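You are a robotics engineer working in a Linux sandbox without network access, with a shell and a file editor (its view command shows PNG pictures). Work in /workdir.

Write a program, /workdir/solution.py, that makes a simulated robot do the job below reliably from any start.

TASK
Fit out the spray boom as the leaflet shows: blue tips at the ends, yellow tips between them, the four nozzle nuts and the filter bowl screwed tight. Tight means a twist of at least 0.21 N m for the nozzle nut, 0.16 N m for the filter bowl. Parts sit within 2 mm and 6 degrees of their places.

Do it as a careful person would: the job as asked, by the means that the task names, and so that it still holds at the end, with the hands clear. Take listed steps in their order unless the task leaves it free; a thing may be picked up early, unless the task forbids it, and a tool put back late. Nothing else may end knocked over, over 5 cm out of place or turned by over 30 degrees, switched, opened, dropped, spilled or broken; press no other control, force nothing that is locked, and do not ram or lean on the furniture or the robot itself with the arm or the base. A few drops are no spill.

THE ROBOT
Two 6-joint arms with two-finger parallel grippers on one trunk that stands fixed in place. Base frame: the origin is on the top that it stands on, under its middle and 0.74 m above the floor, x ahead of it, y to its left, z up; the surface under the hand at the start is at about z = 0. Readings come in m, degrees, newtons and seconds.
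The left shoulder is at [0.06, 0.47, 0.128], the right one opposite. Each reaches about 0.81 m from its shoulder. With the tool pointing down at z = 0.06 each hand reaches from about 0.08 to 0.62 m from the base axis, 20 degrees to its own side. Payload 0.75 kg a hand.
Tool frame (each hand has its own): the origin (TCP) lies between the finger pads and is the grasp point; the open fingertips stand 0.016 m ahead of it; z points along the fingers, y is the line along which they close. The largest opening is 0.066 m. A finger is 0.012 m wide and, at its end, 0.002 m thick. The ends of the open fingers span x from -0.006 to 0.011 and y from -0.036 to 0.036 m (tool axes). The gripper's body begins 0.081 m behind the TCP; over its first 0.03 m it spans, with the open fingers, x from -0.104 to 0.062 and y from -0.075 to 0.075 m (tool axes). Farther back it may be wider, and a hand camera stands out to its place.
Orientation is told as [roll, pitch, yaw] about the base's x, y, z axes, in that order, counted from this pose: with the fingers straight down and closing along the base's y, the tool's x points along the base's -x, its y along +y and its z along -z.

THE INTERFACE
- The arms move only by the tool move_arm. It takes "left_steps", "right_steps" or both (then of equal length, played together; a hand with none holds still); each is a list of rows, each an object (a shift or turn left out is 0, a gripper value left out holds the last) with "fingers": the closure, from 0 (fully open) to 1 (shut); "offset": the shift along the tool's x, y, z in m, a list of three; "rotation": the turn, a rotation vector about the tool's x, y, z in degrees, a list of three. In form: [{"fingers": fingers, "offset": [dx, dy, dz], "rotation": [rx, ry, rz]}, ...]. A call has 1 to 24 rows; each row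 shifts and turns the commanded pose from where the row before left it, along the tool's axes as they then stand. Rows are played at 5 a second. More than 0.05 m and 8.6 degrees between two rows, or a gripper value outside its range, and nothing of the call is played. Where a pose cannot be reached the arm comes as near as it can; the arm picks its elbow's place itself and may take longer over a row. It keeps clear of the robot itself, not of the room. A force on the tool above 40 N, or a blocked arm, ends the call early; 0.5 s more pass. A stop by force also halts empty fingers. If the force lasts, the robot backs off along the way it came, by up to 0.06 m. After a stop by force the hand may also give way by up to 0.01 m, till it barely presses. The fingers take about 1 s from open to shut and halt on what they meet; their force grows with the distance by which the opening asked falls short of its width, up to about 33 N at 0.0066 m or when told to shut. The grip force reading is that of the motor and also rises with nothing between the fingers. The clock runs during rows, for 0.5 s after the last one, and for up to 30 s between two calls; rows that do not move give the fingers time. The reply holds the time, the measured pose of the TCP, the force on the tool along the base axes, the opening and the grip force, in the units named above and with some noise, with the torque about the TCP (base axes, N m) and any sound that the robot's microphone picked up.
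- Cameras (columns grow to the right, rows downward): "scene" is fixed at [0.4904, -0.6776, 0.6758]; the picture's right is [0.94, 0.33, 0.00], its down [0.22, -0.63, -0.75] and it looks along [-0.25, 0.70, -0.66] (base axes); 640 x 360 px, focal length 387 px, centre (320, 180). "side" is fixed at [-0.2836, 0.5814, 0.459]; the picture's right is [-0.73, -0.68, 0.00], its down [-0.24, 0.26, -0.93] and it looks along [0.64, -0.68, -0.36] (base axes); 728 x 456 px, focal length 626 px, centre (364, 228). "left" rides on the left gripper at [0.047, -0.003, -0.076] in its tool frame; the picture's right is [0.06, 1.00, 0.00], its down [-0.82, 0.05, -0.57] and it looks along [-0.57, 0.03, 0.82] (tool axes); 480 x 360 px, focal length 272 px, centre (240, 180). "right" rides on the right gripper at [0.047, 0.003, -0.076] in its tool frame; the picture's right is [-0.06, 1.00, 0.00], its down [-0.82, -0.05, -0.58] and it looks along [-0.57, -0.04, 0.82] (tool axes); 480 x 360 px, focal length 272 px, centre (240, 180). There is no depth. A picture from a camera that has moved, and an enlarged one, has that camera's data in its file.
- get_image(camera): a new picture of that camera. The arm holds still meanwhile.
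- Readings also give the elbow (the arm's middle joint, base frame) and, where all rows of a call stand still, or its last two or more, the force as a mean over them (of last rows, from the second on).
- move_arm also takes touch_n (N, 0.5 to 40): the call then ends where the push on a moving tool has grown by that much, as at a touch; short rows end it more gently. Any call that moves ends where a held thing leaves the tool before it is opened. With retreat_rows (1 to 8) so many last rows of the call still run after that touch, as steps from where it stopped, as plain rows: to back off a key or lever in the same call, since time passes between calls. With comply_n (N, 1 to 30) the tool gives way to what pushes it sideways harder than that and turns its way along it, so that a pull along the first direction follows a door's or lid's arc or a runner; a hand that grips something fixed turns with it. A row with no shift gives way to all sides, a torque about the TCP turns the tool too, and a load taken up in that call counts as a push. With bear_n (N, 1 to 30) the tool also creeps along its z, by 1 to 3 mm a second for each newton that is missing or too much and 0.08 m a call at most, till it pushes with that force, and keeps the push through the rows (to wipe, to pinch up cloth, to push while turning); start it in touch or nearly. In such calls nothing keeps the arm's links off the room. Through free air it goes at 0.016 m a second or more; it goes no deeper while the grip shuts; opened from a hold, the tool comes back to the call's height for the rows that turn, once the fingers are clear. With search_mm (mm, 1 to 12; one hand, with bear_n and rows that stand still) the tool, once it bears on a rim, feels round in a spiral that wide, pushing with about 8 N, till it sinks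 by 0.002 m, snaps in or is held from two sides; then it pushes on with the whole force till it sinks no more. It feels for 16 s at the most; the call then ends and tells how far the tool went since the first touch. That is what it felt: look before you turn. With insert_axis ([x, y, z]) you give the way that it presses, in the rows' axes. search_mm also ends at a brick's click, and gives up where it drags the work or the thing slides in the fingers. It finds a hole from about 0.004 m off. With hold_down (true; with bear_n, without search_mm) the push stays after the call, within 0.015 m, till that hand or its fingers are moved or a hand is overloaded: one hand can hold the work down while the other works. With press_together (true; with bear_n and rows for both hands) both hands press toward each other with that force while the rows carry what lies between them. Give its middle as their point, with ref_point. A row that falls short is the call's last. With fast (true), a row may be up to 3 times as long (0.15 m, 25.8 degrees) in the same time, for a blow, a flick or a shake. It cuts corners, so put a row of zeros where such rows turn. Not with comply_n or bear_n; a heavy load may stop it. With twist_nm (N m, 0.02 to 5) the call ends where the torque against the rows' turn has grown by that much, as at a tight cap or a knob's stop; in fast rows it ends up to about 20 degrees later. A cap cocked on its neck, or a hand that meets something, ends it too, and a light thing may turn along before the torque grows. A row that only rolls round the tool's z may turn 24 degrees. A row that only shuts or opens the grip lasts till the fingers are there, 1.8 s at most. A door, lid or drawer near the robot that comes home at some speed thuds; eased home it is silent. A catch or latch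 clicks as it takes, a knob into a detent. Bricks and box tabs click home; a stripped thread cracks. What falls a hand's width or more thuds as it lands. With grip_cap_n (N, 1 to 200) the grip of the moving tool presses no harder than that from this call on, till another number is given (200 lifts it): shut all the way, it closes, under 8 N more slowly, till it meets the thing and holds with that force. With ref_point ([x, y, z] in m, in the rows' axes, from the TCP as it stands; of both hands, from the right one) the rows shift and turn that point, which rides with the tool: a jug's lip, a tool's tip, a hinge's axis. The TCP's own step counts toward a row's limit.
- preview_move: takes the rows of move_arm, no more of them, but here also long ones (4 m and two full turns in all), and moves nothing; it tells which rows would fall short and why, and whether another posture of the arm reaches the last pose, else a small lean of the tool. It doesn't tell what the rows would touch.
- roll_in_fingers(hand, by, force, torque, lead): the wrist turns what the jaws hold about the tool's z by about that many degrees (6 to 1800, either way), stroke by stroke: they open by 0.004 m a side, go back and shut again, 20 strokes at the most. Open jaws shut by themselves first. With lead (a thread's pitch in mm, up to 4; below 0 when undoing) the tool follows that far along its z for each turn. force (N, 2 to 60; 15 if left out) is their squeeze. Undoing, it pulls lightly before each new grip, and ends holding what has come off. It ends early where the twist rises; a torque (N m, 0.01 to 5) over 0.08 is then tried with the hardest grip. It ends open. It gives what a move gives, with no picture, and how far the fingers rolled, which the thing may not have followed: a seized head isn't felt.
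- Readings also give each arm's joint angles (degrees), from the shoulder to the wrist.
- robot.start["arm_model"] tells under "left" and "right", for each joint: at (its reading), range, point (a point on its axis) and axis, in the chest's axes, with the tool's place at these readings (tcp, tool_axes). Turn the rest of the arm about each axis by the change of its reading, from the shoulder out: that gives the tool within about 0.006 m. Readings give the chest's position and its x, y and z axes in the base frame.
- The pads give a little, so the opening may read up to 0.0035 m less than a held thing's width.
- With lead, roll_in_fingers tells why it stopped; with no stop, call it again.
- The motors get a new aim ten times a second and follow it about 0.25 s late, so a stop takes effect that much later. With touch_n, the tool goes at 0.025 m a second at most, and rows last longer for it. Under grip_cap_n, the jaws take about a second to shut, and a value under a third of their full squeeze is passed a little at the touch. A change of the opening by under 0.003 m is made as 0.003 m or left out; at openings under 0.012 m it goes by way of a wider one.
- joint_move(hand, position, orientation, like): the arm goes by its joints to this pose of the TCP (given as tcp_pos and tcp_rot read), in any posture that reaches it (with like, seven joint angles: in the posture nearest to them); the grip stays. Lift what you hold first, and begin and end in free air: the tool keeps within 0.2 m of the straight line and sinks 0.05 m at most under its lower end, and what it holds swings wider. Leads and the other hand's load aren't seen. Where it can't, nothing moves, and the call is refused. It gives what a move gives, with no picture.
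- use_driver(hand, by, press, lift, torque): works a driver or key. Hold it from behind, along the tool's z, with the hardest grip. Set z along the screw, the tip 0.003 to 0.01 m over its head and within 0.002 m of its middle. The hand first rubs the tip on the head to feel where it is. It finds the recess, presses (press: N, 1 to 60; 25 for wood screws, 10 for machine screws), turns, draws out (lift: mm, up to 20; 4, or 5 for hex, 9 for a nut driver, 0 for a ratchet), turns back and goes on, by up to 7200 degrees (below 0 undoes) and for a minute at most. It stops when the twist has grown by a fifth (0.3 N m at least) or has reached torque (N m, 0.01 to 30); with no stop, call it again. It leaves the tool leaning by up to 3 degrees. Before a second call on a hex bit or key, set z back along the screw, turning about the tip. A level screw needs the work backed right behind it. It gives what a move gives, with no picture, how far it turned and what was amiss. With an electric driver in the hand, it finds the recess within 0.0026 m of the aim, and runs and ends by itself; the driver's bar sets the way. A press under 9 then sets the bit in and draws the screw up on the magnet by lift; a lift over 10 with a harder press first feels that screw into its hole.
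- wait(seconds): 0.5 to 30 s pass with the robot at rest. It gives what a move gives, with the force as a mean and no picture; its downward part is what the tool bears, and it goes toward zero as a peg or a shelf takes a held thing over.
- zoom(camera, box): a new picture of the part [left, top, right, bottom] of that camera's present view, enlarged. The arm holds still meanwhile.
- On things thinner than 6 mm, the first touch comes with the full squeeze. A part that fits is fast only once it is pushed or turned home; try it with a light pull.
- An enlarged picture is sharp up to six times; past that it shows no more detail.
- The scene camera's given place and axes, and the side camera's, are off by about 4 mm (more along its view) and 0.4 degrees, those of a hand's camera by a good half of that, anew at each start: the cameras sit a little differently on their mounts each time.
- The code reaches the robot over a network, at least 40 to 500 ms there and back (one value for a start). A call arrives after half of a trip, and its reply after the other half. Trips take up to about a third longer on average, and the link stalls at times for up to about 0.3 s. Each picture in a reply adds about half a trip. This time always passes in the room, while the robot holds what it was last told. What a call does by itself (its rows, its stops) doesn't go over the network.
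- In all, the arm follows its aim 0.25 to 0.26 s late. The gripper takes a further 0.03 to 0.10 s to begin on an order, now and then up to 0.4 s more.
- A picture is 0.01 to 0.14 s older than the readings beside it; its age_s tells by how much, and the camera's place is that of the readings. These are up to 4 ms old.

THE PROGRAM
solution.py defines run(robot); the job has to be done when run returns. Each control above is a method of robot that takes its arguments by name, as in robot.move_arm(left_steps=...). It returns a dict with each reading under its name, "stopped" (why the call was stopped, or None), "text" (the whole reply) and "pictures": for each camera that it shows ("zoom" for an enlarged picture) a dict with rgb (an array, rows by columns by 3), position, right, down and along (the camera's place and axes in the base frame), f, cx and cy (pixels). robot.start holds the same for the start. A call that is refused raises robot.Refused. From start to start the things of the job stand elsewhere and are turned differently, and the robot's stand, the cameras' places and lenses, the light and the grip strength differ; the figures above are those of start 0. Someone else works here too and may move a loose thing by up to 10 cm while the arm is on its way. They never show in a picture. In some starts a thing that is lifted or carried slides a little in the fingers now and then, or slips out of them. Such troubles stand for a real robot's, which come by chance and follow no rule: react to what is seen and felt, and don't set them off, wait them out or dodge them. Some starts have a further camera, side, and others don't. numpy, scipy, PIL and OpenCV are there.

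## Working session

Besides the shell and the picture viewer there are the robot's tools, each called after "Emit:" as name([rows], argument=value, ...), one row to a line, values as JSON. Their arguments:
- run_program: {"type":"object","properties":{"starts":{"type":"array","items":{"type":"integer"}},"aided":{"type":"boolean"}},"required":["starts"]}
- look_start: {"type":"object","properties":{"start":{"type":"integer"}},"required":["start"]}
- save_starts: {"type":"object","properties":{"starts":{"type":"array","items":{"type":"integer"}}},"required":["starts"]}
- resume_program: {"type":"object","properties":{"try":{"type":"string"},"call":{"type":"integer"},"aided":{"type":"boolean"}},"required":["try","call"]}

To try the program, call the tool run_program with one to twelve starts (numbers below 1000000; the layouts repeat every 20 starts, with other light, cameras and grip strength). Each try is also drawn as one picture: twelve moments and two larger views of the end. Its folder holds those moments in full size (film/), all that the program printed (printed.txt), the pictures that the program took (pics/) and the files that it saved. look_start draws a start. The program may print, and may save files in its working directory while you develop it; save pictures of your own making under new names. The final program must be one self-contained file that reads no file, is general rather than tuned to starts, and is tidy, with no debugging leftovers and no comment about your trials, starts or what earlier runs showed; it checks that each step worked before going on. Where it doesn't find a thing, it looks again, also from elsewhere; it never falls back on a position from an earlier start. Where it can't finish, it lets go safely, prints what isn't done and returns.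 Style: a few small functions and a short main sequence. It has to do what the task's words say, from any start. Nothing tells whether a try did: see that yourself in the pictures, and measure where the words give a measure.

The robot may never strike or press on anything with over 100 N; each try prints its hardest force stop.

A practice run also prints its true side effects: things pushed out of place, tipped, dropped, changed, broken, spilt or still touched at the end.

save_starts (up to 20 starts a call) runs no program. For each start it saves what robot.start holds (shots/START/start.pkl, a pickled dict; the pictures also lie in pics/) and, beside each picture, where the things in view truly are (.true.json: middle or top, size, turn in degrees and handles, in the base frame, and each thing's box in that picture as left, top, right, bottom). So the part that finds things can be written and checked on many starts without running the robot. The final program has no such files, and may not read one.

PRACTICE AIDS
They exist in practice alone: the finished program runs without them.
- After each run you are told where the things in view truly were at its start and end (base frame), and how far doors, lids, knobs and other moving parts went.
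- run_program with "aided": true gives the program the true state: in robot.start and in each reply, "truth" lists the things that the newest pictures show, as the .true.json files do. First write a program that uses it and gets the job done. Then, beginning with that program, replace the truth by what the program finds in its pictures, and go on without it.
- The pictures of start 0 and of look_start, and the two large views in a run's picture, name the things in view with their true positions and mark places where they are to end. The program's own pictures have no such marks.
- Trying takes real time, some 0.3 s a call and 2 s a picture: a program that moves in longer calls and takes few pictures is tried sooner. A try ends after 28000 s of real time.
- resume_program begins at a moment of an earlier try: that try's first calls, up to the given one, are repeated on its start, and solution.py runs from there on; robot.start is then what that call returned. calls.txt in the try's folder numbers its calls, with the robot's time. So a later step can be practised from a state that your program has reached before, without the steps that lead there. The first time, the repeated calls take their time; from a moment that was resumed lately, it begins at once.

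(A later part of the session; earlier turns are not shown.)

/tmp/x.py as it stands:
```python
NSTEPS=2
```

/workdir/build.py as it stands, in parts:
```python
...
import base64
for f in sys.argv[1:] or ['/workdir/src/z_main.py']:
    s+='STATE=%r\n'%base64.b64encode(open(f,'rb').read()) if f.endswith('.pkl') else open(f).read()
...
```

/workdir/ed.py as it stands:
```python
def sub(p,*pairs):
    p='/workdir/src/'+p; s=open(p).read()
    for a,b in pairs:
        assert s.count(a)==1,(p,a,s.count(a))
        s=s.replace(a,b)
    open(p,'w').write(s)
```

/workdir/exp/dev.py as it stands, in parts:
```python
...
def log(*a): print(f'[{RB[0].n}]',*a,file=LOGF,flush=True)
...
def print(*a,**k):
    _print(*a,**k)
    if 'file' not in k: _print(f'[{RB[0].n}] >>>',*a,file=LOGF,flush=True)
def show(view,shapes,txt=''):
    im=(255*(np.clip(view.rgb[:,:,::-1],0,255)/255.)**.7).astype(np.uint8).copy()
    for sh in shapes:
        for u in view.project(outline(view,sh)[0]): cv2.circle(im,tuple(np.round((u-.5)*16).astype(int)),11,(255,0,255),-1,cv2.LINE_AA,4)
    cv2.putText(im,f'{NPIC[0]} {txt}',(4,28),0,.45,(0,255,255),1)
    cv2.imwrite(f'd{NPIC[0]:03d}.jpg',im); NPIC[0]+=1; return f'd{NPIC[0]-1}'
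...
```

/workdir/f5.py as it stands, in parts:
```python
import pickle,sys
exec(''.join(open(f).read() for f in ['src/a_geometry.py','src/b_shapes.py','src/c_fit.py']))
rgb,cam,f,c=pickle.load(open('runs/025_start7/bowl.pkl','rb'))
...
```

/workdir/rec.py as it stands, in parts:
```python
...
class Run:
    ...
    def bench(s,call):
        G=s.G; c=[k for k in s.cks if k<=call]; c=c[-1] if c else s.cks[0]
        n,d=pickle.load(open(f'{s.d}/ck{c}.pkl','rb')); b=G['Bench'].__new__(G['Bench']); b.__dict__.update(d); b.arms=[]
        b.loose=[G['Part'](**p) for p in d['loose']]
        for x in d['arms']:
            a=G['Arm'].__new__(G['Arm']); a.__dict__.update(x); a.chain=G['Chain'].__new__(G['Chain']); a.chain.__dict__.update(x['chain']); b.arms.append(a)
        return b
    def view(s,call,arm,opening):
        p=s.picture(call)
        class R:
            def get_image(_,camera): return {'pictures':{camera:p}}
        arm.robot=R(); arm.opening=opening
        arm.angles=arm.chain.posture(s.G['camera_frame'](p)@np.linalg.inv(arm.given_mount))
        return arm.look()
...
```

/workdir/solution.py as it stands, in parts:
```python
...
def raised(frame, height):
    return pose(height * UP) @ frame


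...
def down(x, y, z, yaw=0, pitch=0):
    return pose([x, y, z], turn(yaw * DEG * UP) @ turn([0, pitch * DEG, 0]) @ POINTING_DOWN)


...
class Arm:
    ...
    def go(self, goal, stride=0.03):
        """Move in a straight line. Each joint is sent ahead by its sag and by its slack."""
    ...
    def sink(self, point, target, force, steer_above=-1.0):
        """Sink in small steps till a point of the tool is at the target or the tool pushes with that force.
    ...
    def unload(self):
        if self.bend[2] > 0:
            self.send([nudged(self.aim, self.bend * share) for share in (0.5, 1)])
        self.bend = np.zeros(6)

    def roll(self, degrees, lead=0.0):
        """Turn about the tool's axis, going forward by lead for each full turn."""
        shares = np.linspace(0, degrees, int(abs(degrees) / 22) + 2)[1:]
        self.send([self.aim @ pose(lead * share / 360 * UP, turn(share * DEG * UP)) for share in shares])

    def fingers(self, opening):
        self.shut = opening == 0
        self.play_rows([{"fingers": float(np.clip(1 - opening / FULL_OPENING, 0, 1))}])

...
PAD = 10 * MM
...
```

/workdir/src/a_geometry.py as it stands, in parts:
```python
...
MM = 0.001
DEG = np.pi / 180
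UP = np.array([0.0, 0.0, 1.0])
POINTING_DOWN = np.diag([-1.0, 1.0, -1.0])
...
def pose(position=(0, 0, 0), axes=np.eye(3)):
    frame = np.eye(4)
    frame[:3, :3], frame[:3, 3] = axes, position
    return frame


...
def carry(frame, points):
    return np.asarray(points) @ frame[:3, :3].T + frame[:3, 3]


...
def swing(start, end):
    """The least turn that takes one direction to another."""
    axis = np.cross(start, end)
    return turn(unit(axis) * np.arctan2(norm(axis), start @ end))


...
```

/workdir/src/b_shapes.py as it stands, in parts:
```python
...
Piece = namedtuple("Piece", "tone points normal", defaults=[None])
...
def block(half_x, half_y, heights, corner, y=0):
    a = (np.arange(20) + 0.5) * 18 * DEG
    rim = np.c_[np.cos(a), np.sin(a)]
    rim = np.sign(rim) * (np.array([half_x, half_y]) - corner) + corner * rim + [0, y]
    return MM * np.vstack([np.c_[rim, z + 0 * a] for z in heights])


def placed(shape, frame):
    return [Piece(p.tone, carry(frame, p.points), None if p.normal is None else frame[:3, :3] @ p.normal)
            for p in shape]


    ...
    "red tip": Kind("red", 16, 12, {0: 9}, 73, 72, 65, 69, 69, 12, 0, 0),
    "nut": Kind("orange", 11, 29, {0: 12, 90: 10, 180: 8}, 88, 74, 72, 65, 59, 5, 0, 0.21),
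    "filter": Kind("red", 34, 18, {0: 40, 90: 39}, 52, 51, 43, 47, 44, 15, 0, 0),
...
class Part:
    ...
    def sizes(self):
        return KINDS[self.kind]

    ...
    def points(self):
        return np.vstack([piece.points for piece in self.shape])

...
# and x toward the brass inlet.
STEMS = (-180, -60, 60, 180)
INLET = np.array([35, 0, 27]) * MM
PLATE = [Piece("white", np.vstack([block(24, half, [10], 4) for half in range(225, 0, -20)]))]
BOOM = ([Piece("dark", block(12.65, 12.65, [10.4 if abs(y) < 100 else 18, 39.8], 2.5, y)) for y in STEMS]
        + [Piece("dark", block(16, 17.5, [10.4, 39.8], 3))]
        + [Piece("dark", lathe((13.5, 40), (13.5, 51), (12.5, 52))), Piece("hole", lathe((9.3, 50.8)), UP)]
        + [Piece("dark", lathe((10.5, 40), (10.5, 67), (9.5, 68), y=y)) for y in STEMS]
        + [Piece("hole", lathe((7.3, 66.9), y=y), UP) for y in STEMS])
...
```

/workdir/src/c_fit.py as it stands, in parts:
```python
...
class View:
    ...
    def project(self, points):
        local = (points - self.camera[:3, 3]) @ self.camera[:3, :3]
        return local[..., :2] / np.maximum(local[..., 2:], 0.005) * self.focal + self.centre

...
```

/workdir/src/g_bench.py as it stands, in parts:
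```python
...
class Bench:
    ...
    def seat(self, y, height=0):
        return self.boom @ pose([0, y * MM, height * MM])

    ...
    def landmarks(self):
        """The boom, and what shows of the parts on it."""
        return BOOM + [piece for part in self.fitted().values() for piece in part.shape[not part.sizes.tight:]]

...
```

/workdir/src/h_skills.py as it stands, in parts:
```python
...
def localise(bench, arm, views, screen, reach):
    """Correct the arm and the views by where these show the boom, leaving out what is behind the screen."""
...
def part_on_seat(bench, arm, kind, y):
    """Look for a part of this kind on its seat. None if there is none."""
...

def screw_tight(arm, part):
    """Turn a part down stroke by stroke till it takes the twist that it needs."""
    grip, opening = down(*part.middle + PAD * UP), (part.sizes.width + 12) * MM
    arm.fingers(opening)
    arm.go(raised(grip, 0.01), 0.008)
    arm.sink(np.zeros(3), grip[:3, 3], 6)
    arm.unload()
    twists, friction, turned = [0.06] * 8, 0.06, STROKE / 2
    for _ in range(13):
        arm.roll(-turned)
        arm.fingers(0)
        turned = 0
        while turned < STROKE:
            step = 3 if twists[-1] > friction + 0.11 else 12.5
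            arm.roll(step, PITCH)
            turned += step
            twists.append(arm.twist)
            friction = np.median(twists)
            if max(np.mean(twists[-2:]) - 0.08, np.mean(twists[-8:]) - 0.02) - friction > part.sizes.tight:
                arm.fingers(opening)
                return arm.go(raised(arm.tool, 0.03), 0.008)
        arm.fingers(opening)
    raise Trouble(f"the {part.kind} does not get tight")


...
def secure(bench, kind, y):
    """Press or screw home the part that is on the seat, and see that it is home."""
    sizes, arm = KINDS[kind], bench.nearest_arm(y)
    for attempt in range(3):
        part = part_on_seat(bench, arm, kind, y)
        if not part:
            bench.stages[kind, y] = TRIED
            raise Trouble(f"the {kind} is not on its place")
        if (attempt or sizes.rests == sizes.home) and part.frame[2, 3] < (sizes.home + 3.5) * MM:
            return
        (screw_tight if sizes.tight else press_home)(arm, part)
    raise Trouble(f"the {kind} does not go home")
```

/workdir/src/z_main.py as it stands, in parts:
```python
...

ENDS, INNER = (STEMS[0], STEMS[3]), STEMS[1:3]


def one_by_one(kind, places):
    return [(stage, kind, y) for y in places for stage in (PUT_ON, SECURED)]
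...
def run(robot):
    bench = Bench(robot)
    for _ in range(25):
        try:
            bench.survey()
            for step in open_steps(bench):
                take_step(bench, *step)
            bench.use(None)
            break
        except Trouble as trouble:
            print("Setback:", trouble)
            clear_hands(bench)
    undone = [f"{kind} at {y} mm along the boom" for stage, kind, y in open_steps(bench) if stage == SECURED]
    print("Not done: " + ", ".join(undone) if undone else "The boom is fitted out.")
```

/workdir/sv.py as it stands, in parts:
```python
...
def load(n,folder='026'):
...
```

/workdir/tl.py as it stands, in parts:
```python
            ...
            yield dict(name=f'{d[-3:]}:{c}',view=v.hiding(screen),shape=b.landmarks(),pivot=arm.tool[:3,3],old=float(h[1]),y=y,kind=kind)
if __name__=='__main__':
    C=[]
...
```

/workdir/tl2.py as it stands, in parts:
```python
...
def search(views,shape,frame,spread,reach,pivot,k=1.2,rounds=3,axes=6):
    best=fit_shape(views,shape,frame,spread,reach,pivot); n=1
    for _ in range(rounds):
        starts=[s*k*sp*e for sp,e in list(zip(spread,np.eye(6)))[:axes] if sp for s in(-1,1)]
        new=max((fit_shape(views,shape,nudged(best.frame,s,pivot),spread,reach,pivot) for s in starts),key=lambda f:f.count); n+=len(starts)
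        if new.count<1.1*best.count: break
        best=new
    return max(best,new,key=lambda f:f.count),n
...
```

View /workdir/v/a.png

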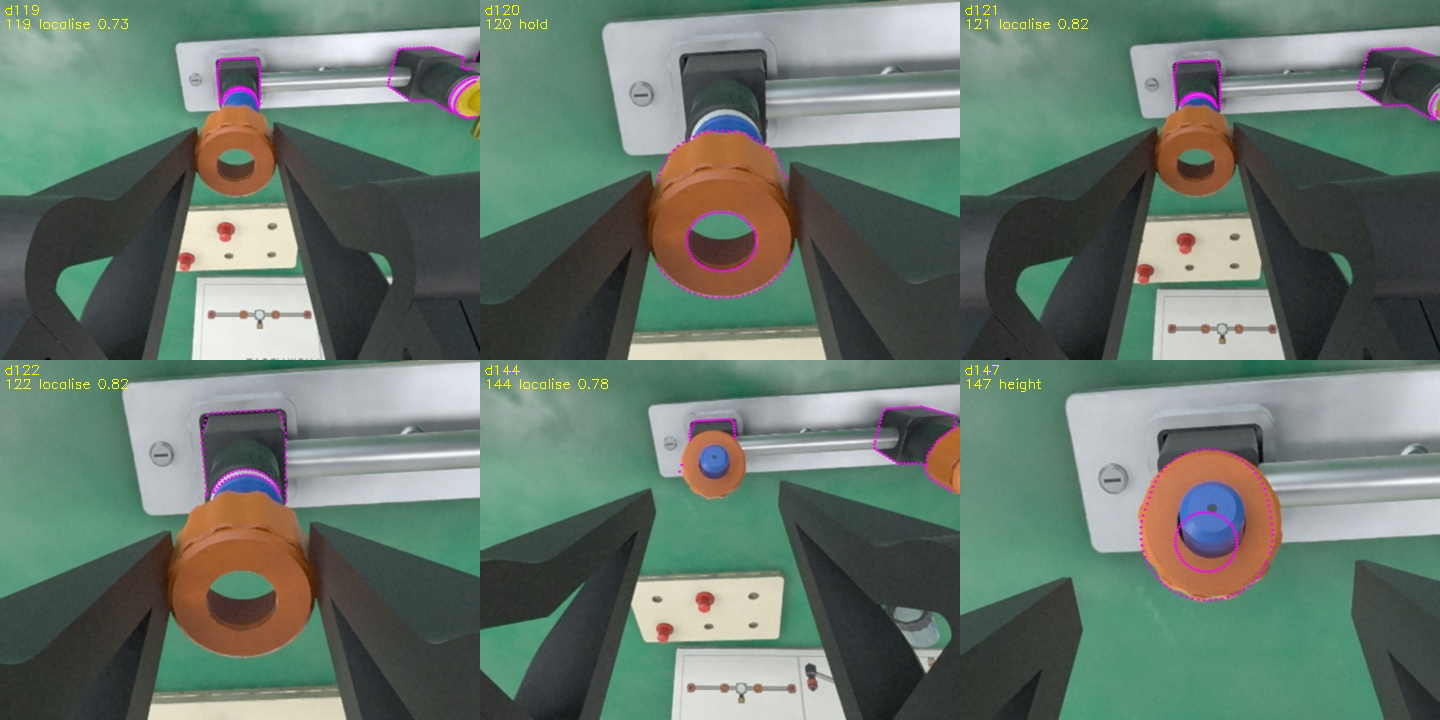

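```bash
cd /workdir && cat > st3.py <<'E'
import re,glob,collections,sys,numpy as np
np.set_printoptions(precision=1,suppress=True,linewidth=200)
R=collections.defaultdict(list)
for f in sorted(sum((glob.glob(f'runs/{p}_*/log.txt') for p in sys.argv[1:]),[])):
    L=open(f).read().splitlines()
    for i,l in enumerate(L):
        h=re.match(r'\[(\d+)\] ===== (\w+) (.*?) (-?\d+) clock',l)
        if h: step=h[3].split()[-1],int(h[4])
        m=re.match(r'\[\d+\]    offset \[(.*?)\]',l)
        if m and (t:=re.search(r'truth \[(.*?)\] foot (\d+)',L[i-2])) and 'sink' in L[i+1]:
            est=np.array(m[1].split(),float); tr=np.array(t[1].split(),float); end=float(re.search(r'->([\d.]+)',L[i+1])[1])
            x0=round((tr[0]-5)/50)*50+5; y0=round((tr[1]-step[1])/50)*50+step[1]
            R[step[0],abs(step[1])].append((int(t[2])-est[2],tr[0]-x0-est[0],(tr[1]-y0-est[1])*np.sign(step[1] or 1),end+int(t[2])-est[2],f[14:17]))
for k,r in sorted(R.items()):
    a=np.array([x[:4] for x in r]); print(k,len(r),'dz',np.percentile(a[:,0],[0,10,50,90,100]),'dx',np.percentile(a[:,1],[0,10,50,90,100]),'dy',np.percentile(a[:,2],[0,10,50,90,100]),'true end',np.percentile(a[:,3],[0,10,50,90,100]))
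E
python3 st3.py 032 034; grep -h -E "height nut" runs/03[24]_*/log.txt | grep -E "foot 6[2-9]|foot 7" | sed -E 's/.*foot/foot/' | sort | uniq -c
```

```text
('bowl', 0) 22 dz [-1.7 -1.6 -1.2 -0.5 -0.1] dx [-0.5 -0.4  0.2  0.6  1.3] dy [-0.6 -0.3  0.2  0.9  1.3] true end [45.6 45.8 46.6 49.4 50. ]
('filter', 0) 22 dz [-1.4 -1.3 -0.9 -0.5 -0.1] dx [-0.8 -0.5 -0.1  0.2  0.5] dy [-0.1 -0.1  0.3  0.8  0.9] true end [43.1 43.3 44.1 45.2 46.1]
('nut', 60) 54 dz [-1.6 -1.  -0.2  0.4  0.7] dx [-1.5 -0.8 -0.2  0.6  1.1] dy [-1.5 -0.7 -0.1  0.5  0.9] true end [70.  70.4 71.5 81.3 98.1]
('nut', 180) 75 dz [-1.3  1.   2.3  3.4  7.4] dx [-1.8 -1.1 -0.2  0.7  1.2] dy [-2.8 -1.8 -1.2 -0.4  0.5] true end [70.8 72.8 73.9 75.2 78.3]
('strainer', 60) 50 dz [-1.7 -1.4 -0.8 -0.1  0.3] dx [-1.2 -0.3  0.1  0.7  1.1] dy [-0.9 -0.2  0.   0.6  0.8] true end [60.7 61.5 63.8 66.2 87.7]
('strainer', 180) 48 dz [-0.5  0.3  1.   2.1  3. ] dx [-1.3 -0.7 -0.2  0.5  0.8] dy [-1.4 -0.5 -0.   0.3  0.5] true end [59.5 61.  62.1 66.  66.7]
('tip', 60) 48 dz [-1.2 -0.6 -0.1  0.5  0.8] dx [-1.2 -0.8 -0.2  0.3  0.7] dy [-1.  -0.8 -0.1  0.5  1.1] true end [68.  68.4 68.9 69.3 69.6]
('tip', 180) 48 dz [-0.3  1.   2.1  3.7  4.3] dx [-2.  -1.5 -0.5 -0.1  0.6] dy [-1.7 -1.4 -0.7  0.2  0.6] true end [68.2 68.3 68.9 69.3 69.7]
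     89 foot 65 tilt 0
```

```bash
cd /workdir && cat > tb.py <<'E'
from tl import *
def cases(d,ys=(180,)):
    r=Run(d,G); L=r.log
    for i,l in enumerate(L):
        h=re.match(r'\[(\d+)\] ===== (\w+) (.*?) (-?\d+) clock',l)
        if h: step=h[3],int(h[4]); first=None
        m=re.match(r'\[(\d+)\]    fit localise.* d\d+$',l)
        if m and not re.search(r'd\d+ d\d+$',l): first=int(m[1])
        m=re.match(r'\[(\d+)\]    offset ',l)
        if m and abs(step[1]) in ys and (t:=re.search(r'hold \[(.*?)\] axis \[(.*?)\].* w([\d.]+) .*truth \[(.*?)\] foot (\d+) tilt (\d+)',L[i-2])) and 'sink' in L[i+1] and int(t[6])<3:
            ax=np.array(t[2].split(),float)*DEG; held=pose(np.array(t[1].split(),float)*MM,swing(-UP,np.r_[ax,-np.sqrt(1-ax@ax)])@POINTING_DOWN)
            tr=np.array(t[4].split(),float); tr=np.r_[tr-[round((tr[0]-5)/50)*50+5,round((tr[1]-step[1])/50)*50+step[1]],int(t[5])]
            yield dict(r=r,first=first,call=int(m[1]),kind=step[0],y=step[1],held=held,w=float(t[3])*MM,truth=tr)
def replay(c):
    r=c['r']; b=r.bench(c['call']-1); arm=b.arms['right' in r.pic[c['first']]]; arm.held=Part(c['kind'],c['held'])
    v=r.view(c['first'],arm,c['w']); localise(b,arm,[v],arm.load.points,7*MM)
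    V=[r.view(c['call']-k,arm,c['w']) for k in(1,0)]; localise(b,arm,V,arm.load.points,2.5*MM)
    mid=carry(inv(b.seat(c['y']))@arm.load.frame,[0,0,.01])*1000; e=c['truth']-[mid[0],mid[1],arm.load.frame[2,3]*1000]
    return e*[1,np.sign(c['y']),1],b,V
if __name__=='__main__':
    ims=[]
    for d in ('runs/034_start274','runs/034_start261','runs/034_start266'):
        for c in cases(d):
            if c['kind']=='nut' and len(ims)<6:
                e,b,V=replay(c); print(d,c['call'],e); v=V[1]; u=v.project(carry(b.seat(c['y']),[0,0,.04])); k=3
                v2=copy(v); M=np.array([[k,0,240-k*u[0]+(k-1)/2],[0,k,240-k*u[1]+(k-1)/2]]); v2.rgb=cv2.warpAffine(v.rgb,M,(480,480),flags=cv2.INTER_CUBIC); v2.focal=v.focal*k; v2.centre=(v.centre-u)*k+240; v2.hidden=np.zeros((480,480),np.uint8)
                v2.rgb=255*(np.clip(v2.rgb,0,255)/255)**.7; ims.append(show(G,v2,[placed(b.landmarks(),b.boom)],str(e)))
    cv2.imwrite('v/a.png',np.vstack([np.hstack(ims[i:i+3]) for i in(0,3)]))
E
python3 tb.py
```

```text
runs/034_start274 733 [-1.5 -2.1  3.5]
runs/034_start274 779 [ 0.7 -1.6  3.7]
runs/034_start261 670 [-0.1 -1.   2.5]
runs/034_start261 718 [-1.  -2.   2.7]
runs/034_start266 733 [-0.4 -1.1  1.9]
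runs/034_start266 781 [-0.2 -1.6  3.2]
```

View /workdir/v/a.png

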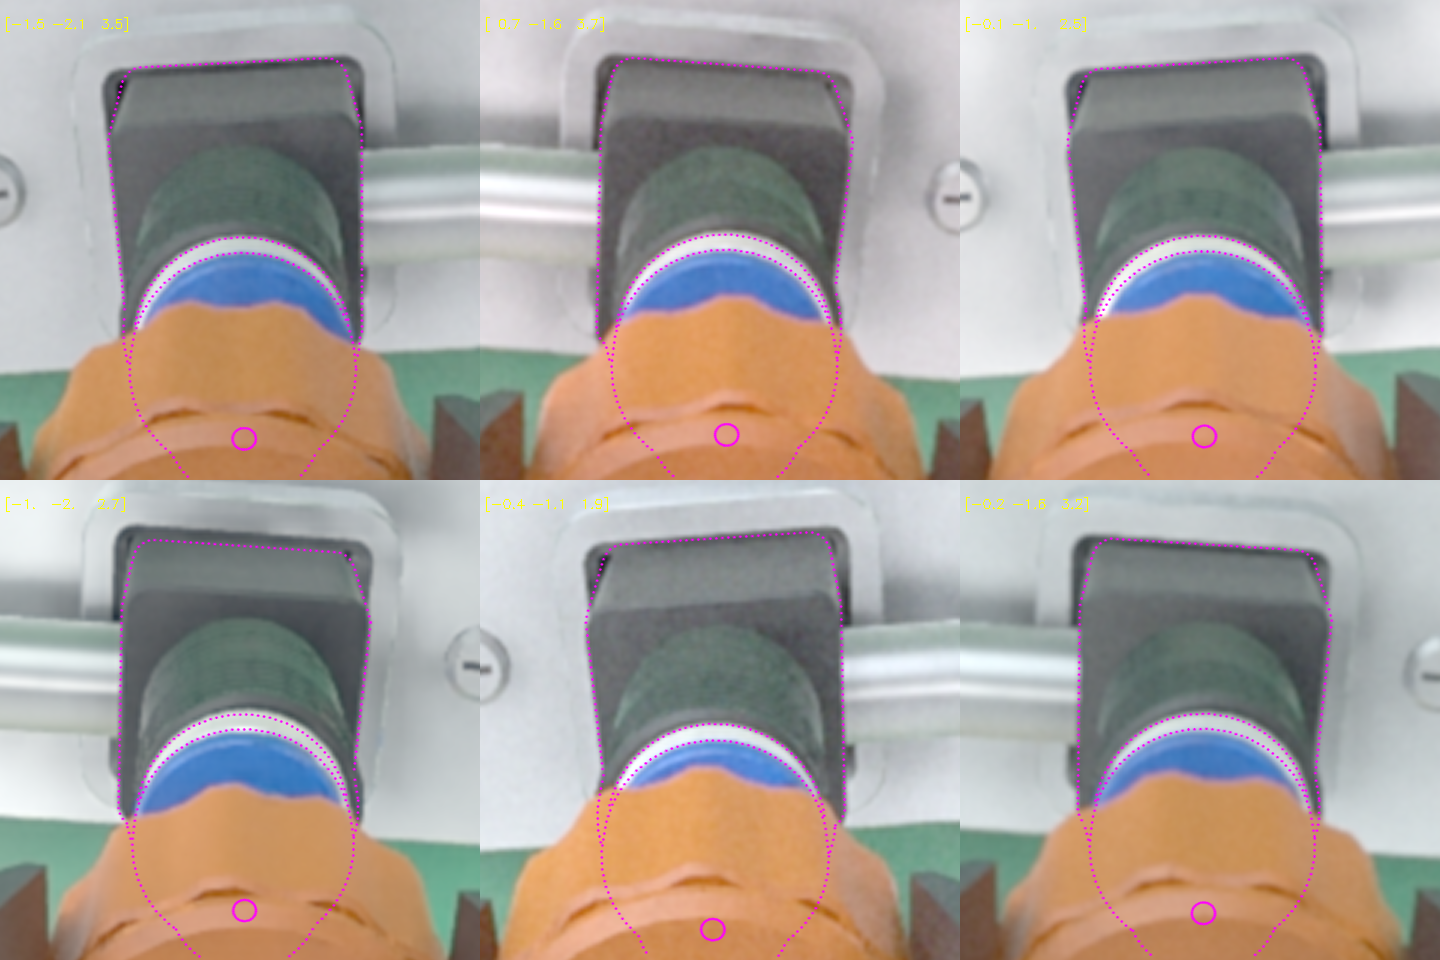

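```bash
cd /workdir && cat > tb2.py <<'E'
from tb import *
import tb
def boom(half,zr,low=18,bh=12.65,inner=12.65,top=39.8):
    B=[Piece("dark", block(inner if abs(y)<100 else bh, inner if abs(y)<100 else bh, [10.4 if abs(y) < 100 else low, top], 2.5, y)) for y in STEMS]+BASE
    return B+([Piece("dark",block(half,half,[zr],2,y)) for y in(-180,180)] if half else [])
BASE=[p for p in BOOM if abs(p.points[:,1].mean())<.01 or p.points[:,2].max()>.045]
if __name__=='__main__':
    P=eval(sys.argv[2]); ys=eval(sys.argv[3]); E=[]
    for d in sorted(glob.glob('runs/034_*'))[int(sys.argv[1])::2][:int(sys.argv[4])]:
        for c in cases(d,ys):
            row=[]
            for p in P:
                G['BOOM']=boom(*p)
                try: row.append(replay(c)[0])
                except Trouble: row.append(np.full(3,np.nan))
            E.append((c['kind'].split()[-1],abs(c['y']),row))
    pickle.dump((P,E),open(f'/tmp/tb{sys.argv[1]}.pkl','wb'))
E
cat > tb3.py <<'E'
import pickle,numpy as np
np.set_printoptions(precision=1,suppress=True,linewidth=200,sign=' ')
P,E=pickle.load(open('/tmp/tb0.pkl','rb')); E+=pickle.load(open('/tmp/tb1.pkl','rb'))[1]
K=sorted({e[:2] for e in E}); print(K,len(E))
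for i,p in enumerate(P): print(str(p).ljust(30),*[f'{np.nanmean(a,0)}±{np.nanstd(a,0)}'+'!'*int(np.isnan(a[:,0]).sum()) for k in K for a in [np.array([e[2][i] for e in E if e[:2]==k])]])
E
P="[(0,0),(13.6,18),(14.3,18),(14.3,16,16),(14.3,14,14),(15,16,16)]"
time (OMP_NUM_THREADS=1 timeout 570 python3 tb2.py 0 "$P" "(180,)" 5 & OMP_NUM_THREADS=1 timeout 570 python3 tb2.py 1 "$P" "(180,)" 5; wait); python3 tb3.py
```

```text
[('nut', 180), ('strainer', 180), ('tip', 180)] 60
(0, 0)                         [-0.2 -1.1  2. ]±[ 0.5  0.7  1.2] [-0.2 -0.2  1.1]±[ 0.5  0.3  0.8] [-0.7 -0.8  2.2]±[ 0.6  0.6  1. ]
(13.6, 18)                     [-0.3 -1.1  1.7]±[ 0.5  0.6  1.2] [-0.6 -0.2  0.9]±[ 0.4  0.3  0.6] [-0.5 -0.8  1.8]±[ 0.6  0.6  0.9]
(14.3, 18)                     [-0.5 -1.   1.2]±[ 0.5  0.7  1.2] [-0.3 -0.2  0.5]±[ 0.3  0.3  0.5] [-0.7 -0.8  1.8]±[ 0.5  0.6  0.8]
(14.3, 16, 16)                 [-0.6 -1.   1.1]±[ 0.5  0.8  1.2] [-0.1 -0.1  0.3]±[ 0.4  0.3  0.5] [-0.8 -0.8  1.6]±[ 0.6  0.6  0.8]
(14.3, 14, 14)                 [-0.7 -1.   1.1]±[ 0.5  0.8  1.2] [ 0.  -0.1  0.2]±[ 0.4  0.3  0.5] [-0.8 -0.7  1.5]±[ 0.5  0.6  0.8]
(15, 16, 16)                   [-0.5 -0.8  0.3]±[ 0.4  0.8  1.1] [ 0.5 -0.  -0.2]±[ 0.4  0.3  0.6] [-0.7 -0.7  1. ]±[ 0.5  0.6  1. ]
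real	3m2.602s
user	5m40.146s
sys	0m0.958s
```

```bash
cd /workdir && cat > /tmp/e7.py <<'E'
from ed import sub
sub('b_shapes.py',
('''BOOM = ([Piece("dark", block(12.65, 12.65, [10.4 if abs(y) < 100 else 18, 39.8], 2.5, y)) for y in STEMS]
''','''POCKETS = [Piece("dark", block(14.6, 14.6, [16], 2, y)) for y in ENDS]
BOOM = (POCKETS + [Piece("dark", block(12.65, 12.65, [16 if y in ENDS else 10.4, 39.8], 2.5, y)) for y in STEMS]
'''),
('''STEMS = (-180, -60, 60, 180)
''','''STEMS = (-180, -60, 60, 180)
ENDS, INNER = STEMS[::3], STEMS[1:3]
'''),
('88, 74, 72, 65, 59, 5, 0, 0.21','88, 74, 71, 65, 59, 5, 0, 0.21'))
sub('z_main.py',('''ENDS, INNER = (STEMS[0], STEMS[3]), STEMS[1:3]


''',''))
sub('h_skills.py',
('''def screw_tight(arm, part):
    """Turn a part down stroke by stroke till it takes the twist that it needs."""
    grip, opening = down(*part.middle + PAD * UP), (part.sizes.width + 12) * MM
    arm.fingers(opening)
    arm.go(raised(grip, 0.01), 0.008)
    arm.sink(np.zeros(3), grip[:3, 3], 6)
    arm.unload()
''','''def reach_round(arm, part, opening):
    grip = down(*part.middle + PAD * UP)
    arm.fingers(opening)
    arm.go(raised(grip, 0.01), 0.008)
    arm.sink(np.zeros(3), grip[:3, 3], 6)
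    arm.unload()


def square_up(arm, part):
    """Close the fingers round where a part should stand, from three sides, to right it if it lies askew."""
    opening = (part.sizes.width + 26) * MM
    reach_round(arm, part, opening)
    for degrees in (-60, 120, -60):
        arm.roll(degrees)
        arm.fingers(part.sizes.width * MM)
        arm.fingers(opening)
    arm.go(raised(arm.tool, 0.03), 0.008)


def screw_tight(arm, part):
    """Turn a part down stroke by stroke till it takes the twist that it needs."""
    opening = (part.sizes.width + 12) * MM
    reach_round(arm, part, opening)
'''),
('''        part = part_on_seat(bench, arm, kind, y)
        if not part:
            bench.stages''','''        part = part_on_seat(bench, arm, kind, y)
        if not part:
            square_up(arm, Part(kind, bench.seat(y, sizes.rests)))
            part = part_on_seat(bench, arm, kind, y)
        if not part:
            bench.stages'''))
E
python3 /tmp/e7.py; echo "NSTEPS=1" > /tmp/x.py; python3 build.py src/z_main.py exp/dev.py runs/034_start274/ck893.pkl /tmp/x.py; sed -i 's/for _ in range(25):/for _ in range(2):/' solution.py
```

```text
1410 lines
```

Emit:
resume_program(try="034_start274", call=893, aided=true)

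```text
start 274: the program ran to its end; ended at 1510 s after 157 calls; force stops 0; side effects: none; picture: runs/035_start274/film.png
truly, at the start (base frame, m): tip strainer middle [0.232, 0.131, 0.015], turned -142.0 degrees; blue spray tip middle [0.256, -0.198, 0.016], turned -90.0 degrees; tip strainer middle [0.282, 0.35, 0.015], turned 133.0 degrees; yellow spray tip middle [0.255, -0.102, 0.016], turned -89.0 degrees; tip strainer middle [0.322, 0.253, 0.015], turned 23.0 degrees; yellow spray tip middle [0.299, -0.15, 0.016], turned -88.0 degrees; tip strainer middle [0.329, 0.293, 0.015], turned -105.0 degrees; blue spray tip middle [0.299, -0.102, 0.016], turned -92.0 degrees; line filter middle [0.212, -0.023, 0.021], turned -84.0 degrees; nozzle nut middle [0.335, 0.435, 0.01], turned 175.0 degrees; nozzle nut middle [0.274, 0.272, 0.01], turned -97.0 degrees; nozzle nut middle [0.29, 0.206, 0.01], turned -179.0 degrees; nozzle nut middle [0.299, 0.12, 0.01], turned -110.0 degrees; filter bowl middle [0.288, 0.054, 0.018], turned 35.0 degrees; screw tin middle [0.413, 0.564, 0.032], turned -87.0 degrees; spray boom bench stock tray middle [0.45, 0.56, 0.023], turned -91.0 degrees
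truly, at the end (base frame, m): tip strainer middle [0.106, 0.23, 0.058], turned -142.0 degrees; blue spray tip middle [0.104, -0.131, 0.078], turned -74.0 degrees; tip strainer middle [0.104, -0.13, 0.058], turned 132.0 degrees; yellow spray tip middle [0.105, -0.01, 0.079], turned -86.0 degrees; tip strainer middle [0.105, -0.01, 0.058], turned -8.0 degrees; yellow spray tip middle [0.105, 0.109, 0.079], turned -52.0 degrees; tip strainer middle [0.106, 0.109, 0.058], turned -108.0 degrees; blue spray tip middle [0.106, 0.229, 0.079], turned -62.0 degrees; line filter middle [0.212, -0.023, 0.021], turned -84.0 degrees; nozzle nut middle [0.105, 0.11, 0.075], turned -80.0 degrees; nozzle nut middle [0.105, -0.13, 0.069], turned -95.0 degrees; nozzle nut middle [0.105, 0.23, 0.075], turned 145.0 degrees; nozzle nut middle [0.105, -0.01, 0.075], turned -156.0 degrees; filter bowl middle [0.288, 0.054, 0.018], turned 35.0 degrees; screw tin middle [0.413, 0.564, 0.032], turned -87.0 degrees; strainer board middle [0.21, 0.24, 0.007], turned -90.0 degrees
The boom is fitted out.
```

```bash
cd /workdir; grep -E "height|sink|>>>" runs/035_start274/log.txt | cut -c1-170; for s in 262 270 272; do echo "--- $s"; grep -n -B5 -E ">>> (Setback|While)" runs/034_start$s/log.txt | grep -v -E "TEXT|^--" | cut -c1-200; done; echo --- 271; grep -v TEXT runs/034_start271/log.txt | head -4 | cut -c1-250
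```

```text
[902]   height nut [-3.8  1.1 59.5] 0.20 share 0.46 False d3 truth [ 100. -128.] foot 59 tilt 27
[910]    sink 97.3->85.8 (to 86.0) off [-1.6  0.2] F 4.3->5.0 lim 6 bend 0.5 steps 6 -0/-0/0
[924]   height nut [-1.9 -0.1 65.2] 0.66 share 0.74 True d7 truth [ 105. -130.] foot 65 tilt 0
[930]    sink 95.4->85.8 (to 85.8) off [-0.8 -0.2] F 6.0->5.0 lim 6 bend -1.6 steps 4 -0/0/0
[1047]   height nut [-1.7  0.2 59.5] 0.54 share 0.70 True d11 truth [ 105. -130.] foot 59 tilt 0
[1050] >>> The boom is fitted out.
--- 262
258-[894]     twist 7 2 12 8 0 0 5 0 2 -3 2 -1 at [ 114.1 -229.6   81.8] F [0.2, 3.6, 1.0] w 0.0278 g 27.9
259-[909]     twist 3 4 10 8 10 10 3 8 8 1 8 4 at [ 113.9 -229.2   80.8] F [1.4, 2.2, 1.3] w 0.0276 g 28.1
260-[924]     twist 8 10 12 3 11 8 0 5 0 4 2 6 at [ 113.9 -229.4   79.6] F [-0.1, 1.3, 1.3] w 0.0276 g 27.9
261-[939]     twist 8 -2 0 12 9 9 2 -3 4 -1 -1 1 at [ 114.  -229.2   78. ] F [1.0, 5.9, 0.0] w 0.0278 g 28.3
263:[963] >>> Setback: the right arm was stopped: stopped in row 1 (right hand): the held thing left the tool; the commanded pose is now the measured one
265-[993] survey 4 bowl 296,-105 0.78 t92; filter 235,-4 0.78; red tip 254,-331 0.88; red tip 212,-270 0.84
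266-[993] ===== secure nut -180 clock 1522.1
267-[997]    fit localise [-0.   0.8  2. ] [-0.2  0.1 -0.2] 0.60 37 d142
268-[998]    fit localise [-0.1 -0.1  0.4] [-0.1  0.  -0. ] 0.60 57 d143 d144
269-[998]   height nut [ 2.8 -0.6 67.5] 0.21 share 0.67 False d145 truth [ 112. -231.] foot 58 tilt 8
270:[998] >>> Setback: the nut is not on its place
271-[1025] survey 7 bowl 297,-105 0.80 t92; filter 235,-3 0.77; red tip 212,-268 0.81; red tip 244,-321 0.52; strainer 317,-116 0.47 t85; yellow tip 159,-69 0.48 t108; yellow tip 158,-38 0.47 t108
272-[1025] ===== put nut -180 clock 1621.4
273-[1029]    fit localise [0.4 1.3 1.3] [-0.6  0.1 -0.2] 0.56 40 d146
274-[1030]    fit localise [-0.4  0.1  0.3] [-0.1  0.  -0.2] 0.58 59 d147 d148
275-[1030]   height nut [ 5.1 -1.2 67.1] 0.24 share 0.59 False d149 truth [ 112. -231.] foot 58 tilt 8
276:[1030] >>> Setback: no loose nut is in sight
277-[1057] survey 5 bowl 297,-103 0.80 t92; filter 247,3 0.71; red tip 211,-266 0.60; red tip 250,-315 0.50; yellow tip 160,-43 0.53
278-[1057] ===== put nut -180 clock 1724.3
279-[1061]    fit localise [-0.2  0.2  0.9] [-0.4  0.   0.1] 0.55 35 d150
280-[1062]    fit localise [-0.4  0.2  0.3] [-0.1 -0.  -0.1] 0.61 58 d151 d152
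281-[1062]   height nut [ 4.5 -1.6 69.8] 0.24 share 0.56 False d153 truth [ 112. -231.] foot 58 tilt 8
282:[1062] >>> Setback: no loose nut is in sight
--- 270
350-[1514]    sink 92.0->86.3 (to 78.0) off [ 0.1 -0.3] F 4.3->31.9 lim 25 bend 22.3 steps 14 0/0/-0
351-[1519]    fit localise [-0.3 -0.1 -0.2] [ 0.1 -0.1  0. ] 0.81 218 d190
352-[1520]    fit localise [ 0.1 -0.   0. ] [-0.   0.1  0. ] 0.66 294 d191 d192
353-[1520]   height filter [-0.4  0.5 45. ] 0.68 share 0.97 True d193 truth [205. -49.] foot 44 tilt 0
354-[1520] ===== put bowl 0 clock 2071.2
355:[1520] >>> Setback: no loose bowl is in sight
--- 272
96-[331] ===== put strainer 60 clock 530.2
97-[331]  plan strainer left 0.1 [248.9 239.5  26.3] tilt 0 merit 0.85 0/0/0
98-[337]  plan strainer left 0.0 [253.2 242.2  25.7] tilt 0 merit 0.94 0/0/0
99-[341]    fit pick [ 0. -0.  0.] [0. 0. 0.] 0.00 0 d48 [253.2 242.2  -0.3] truth [152. 256.] foot -5 tilt 86
100-[342]  plan strainer left 0.0 [253.2 242.2  25.7] tilt 0 merit 0.94 0/0/0
101:[345] >>> Setback: no loose strainer is in sight
--- 271
[19] >>> Setback: the boom is not in sight
[39] >>> Setback: the boom is not in sight
[57] boom [253.7 -90.2   0. ] [ 0.   0.  -0.1] [(array([-0.3, -1.1,  1.1,  0.9, -0.3, -3. ]), array([ 0.6,  4.9, -1.8]), array([ 2.3, -0.7, -1.6])), (array([-0.4, -0.9,  0.4, -1.3,  0.4,  0.9]), array([-1.3, -0.8,  0.2]), array([ 0.5,  0.8, -2.8]))]
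[81] survey 16 blue tip 393,-265 0.80; blue tip 357,-365 0.79; bowl 382,-119 0.91 t92; filter 379,-50 0.78; nut 294,271 0.94; nut 453,145 0.92; nut 458,52 0.92; nut 465,-15 0.92; red tip 351,-317 0.81; red tip 402,-362 0.79; strainer 454,242 0.91; st
```

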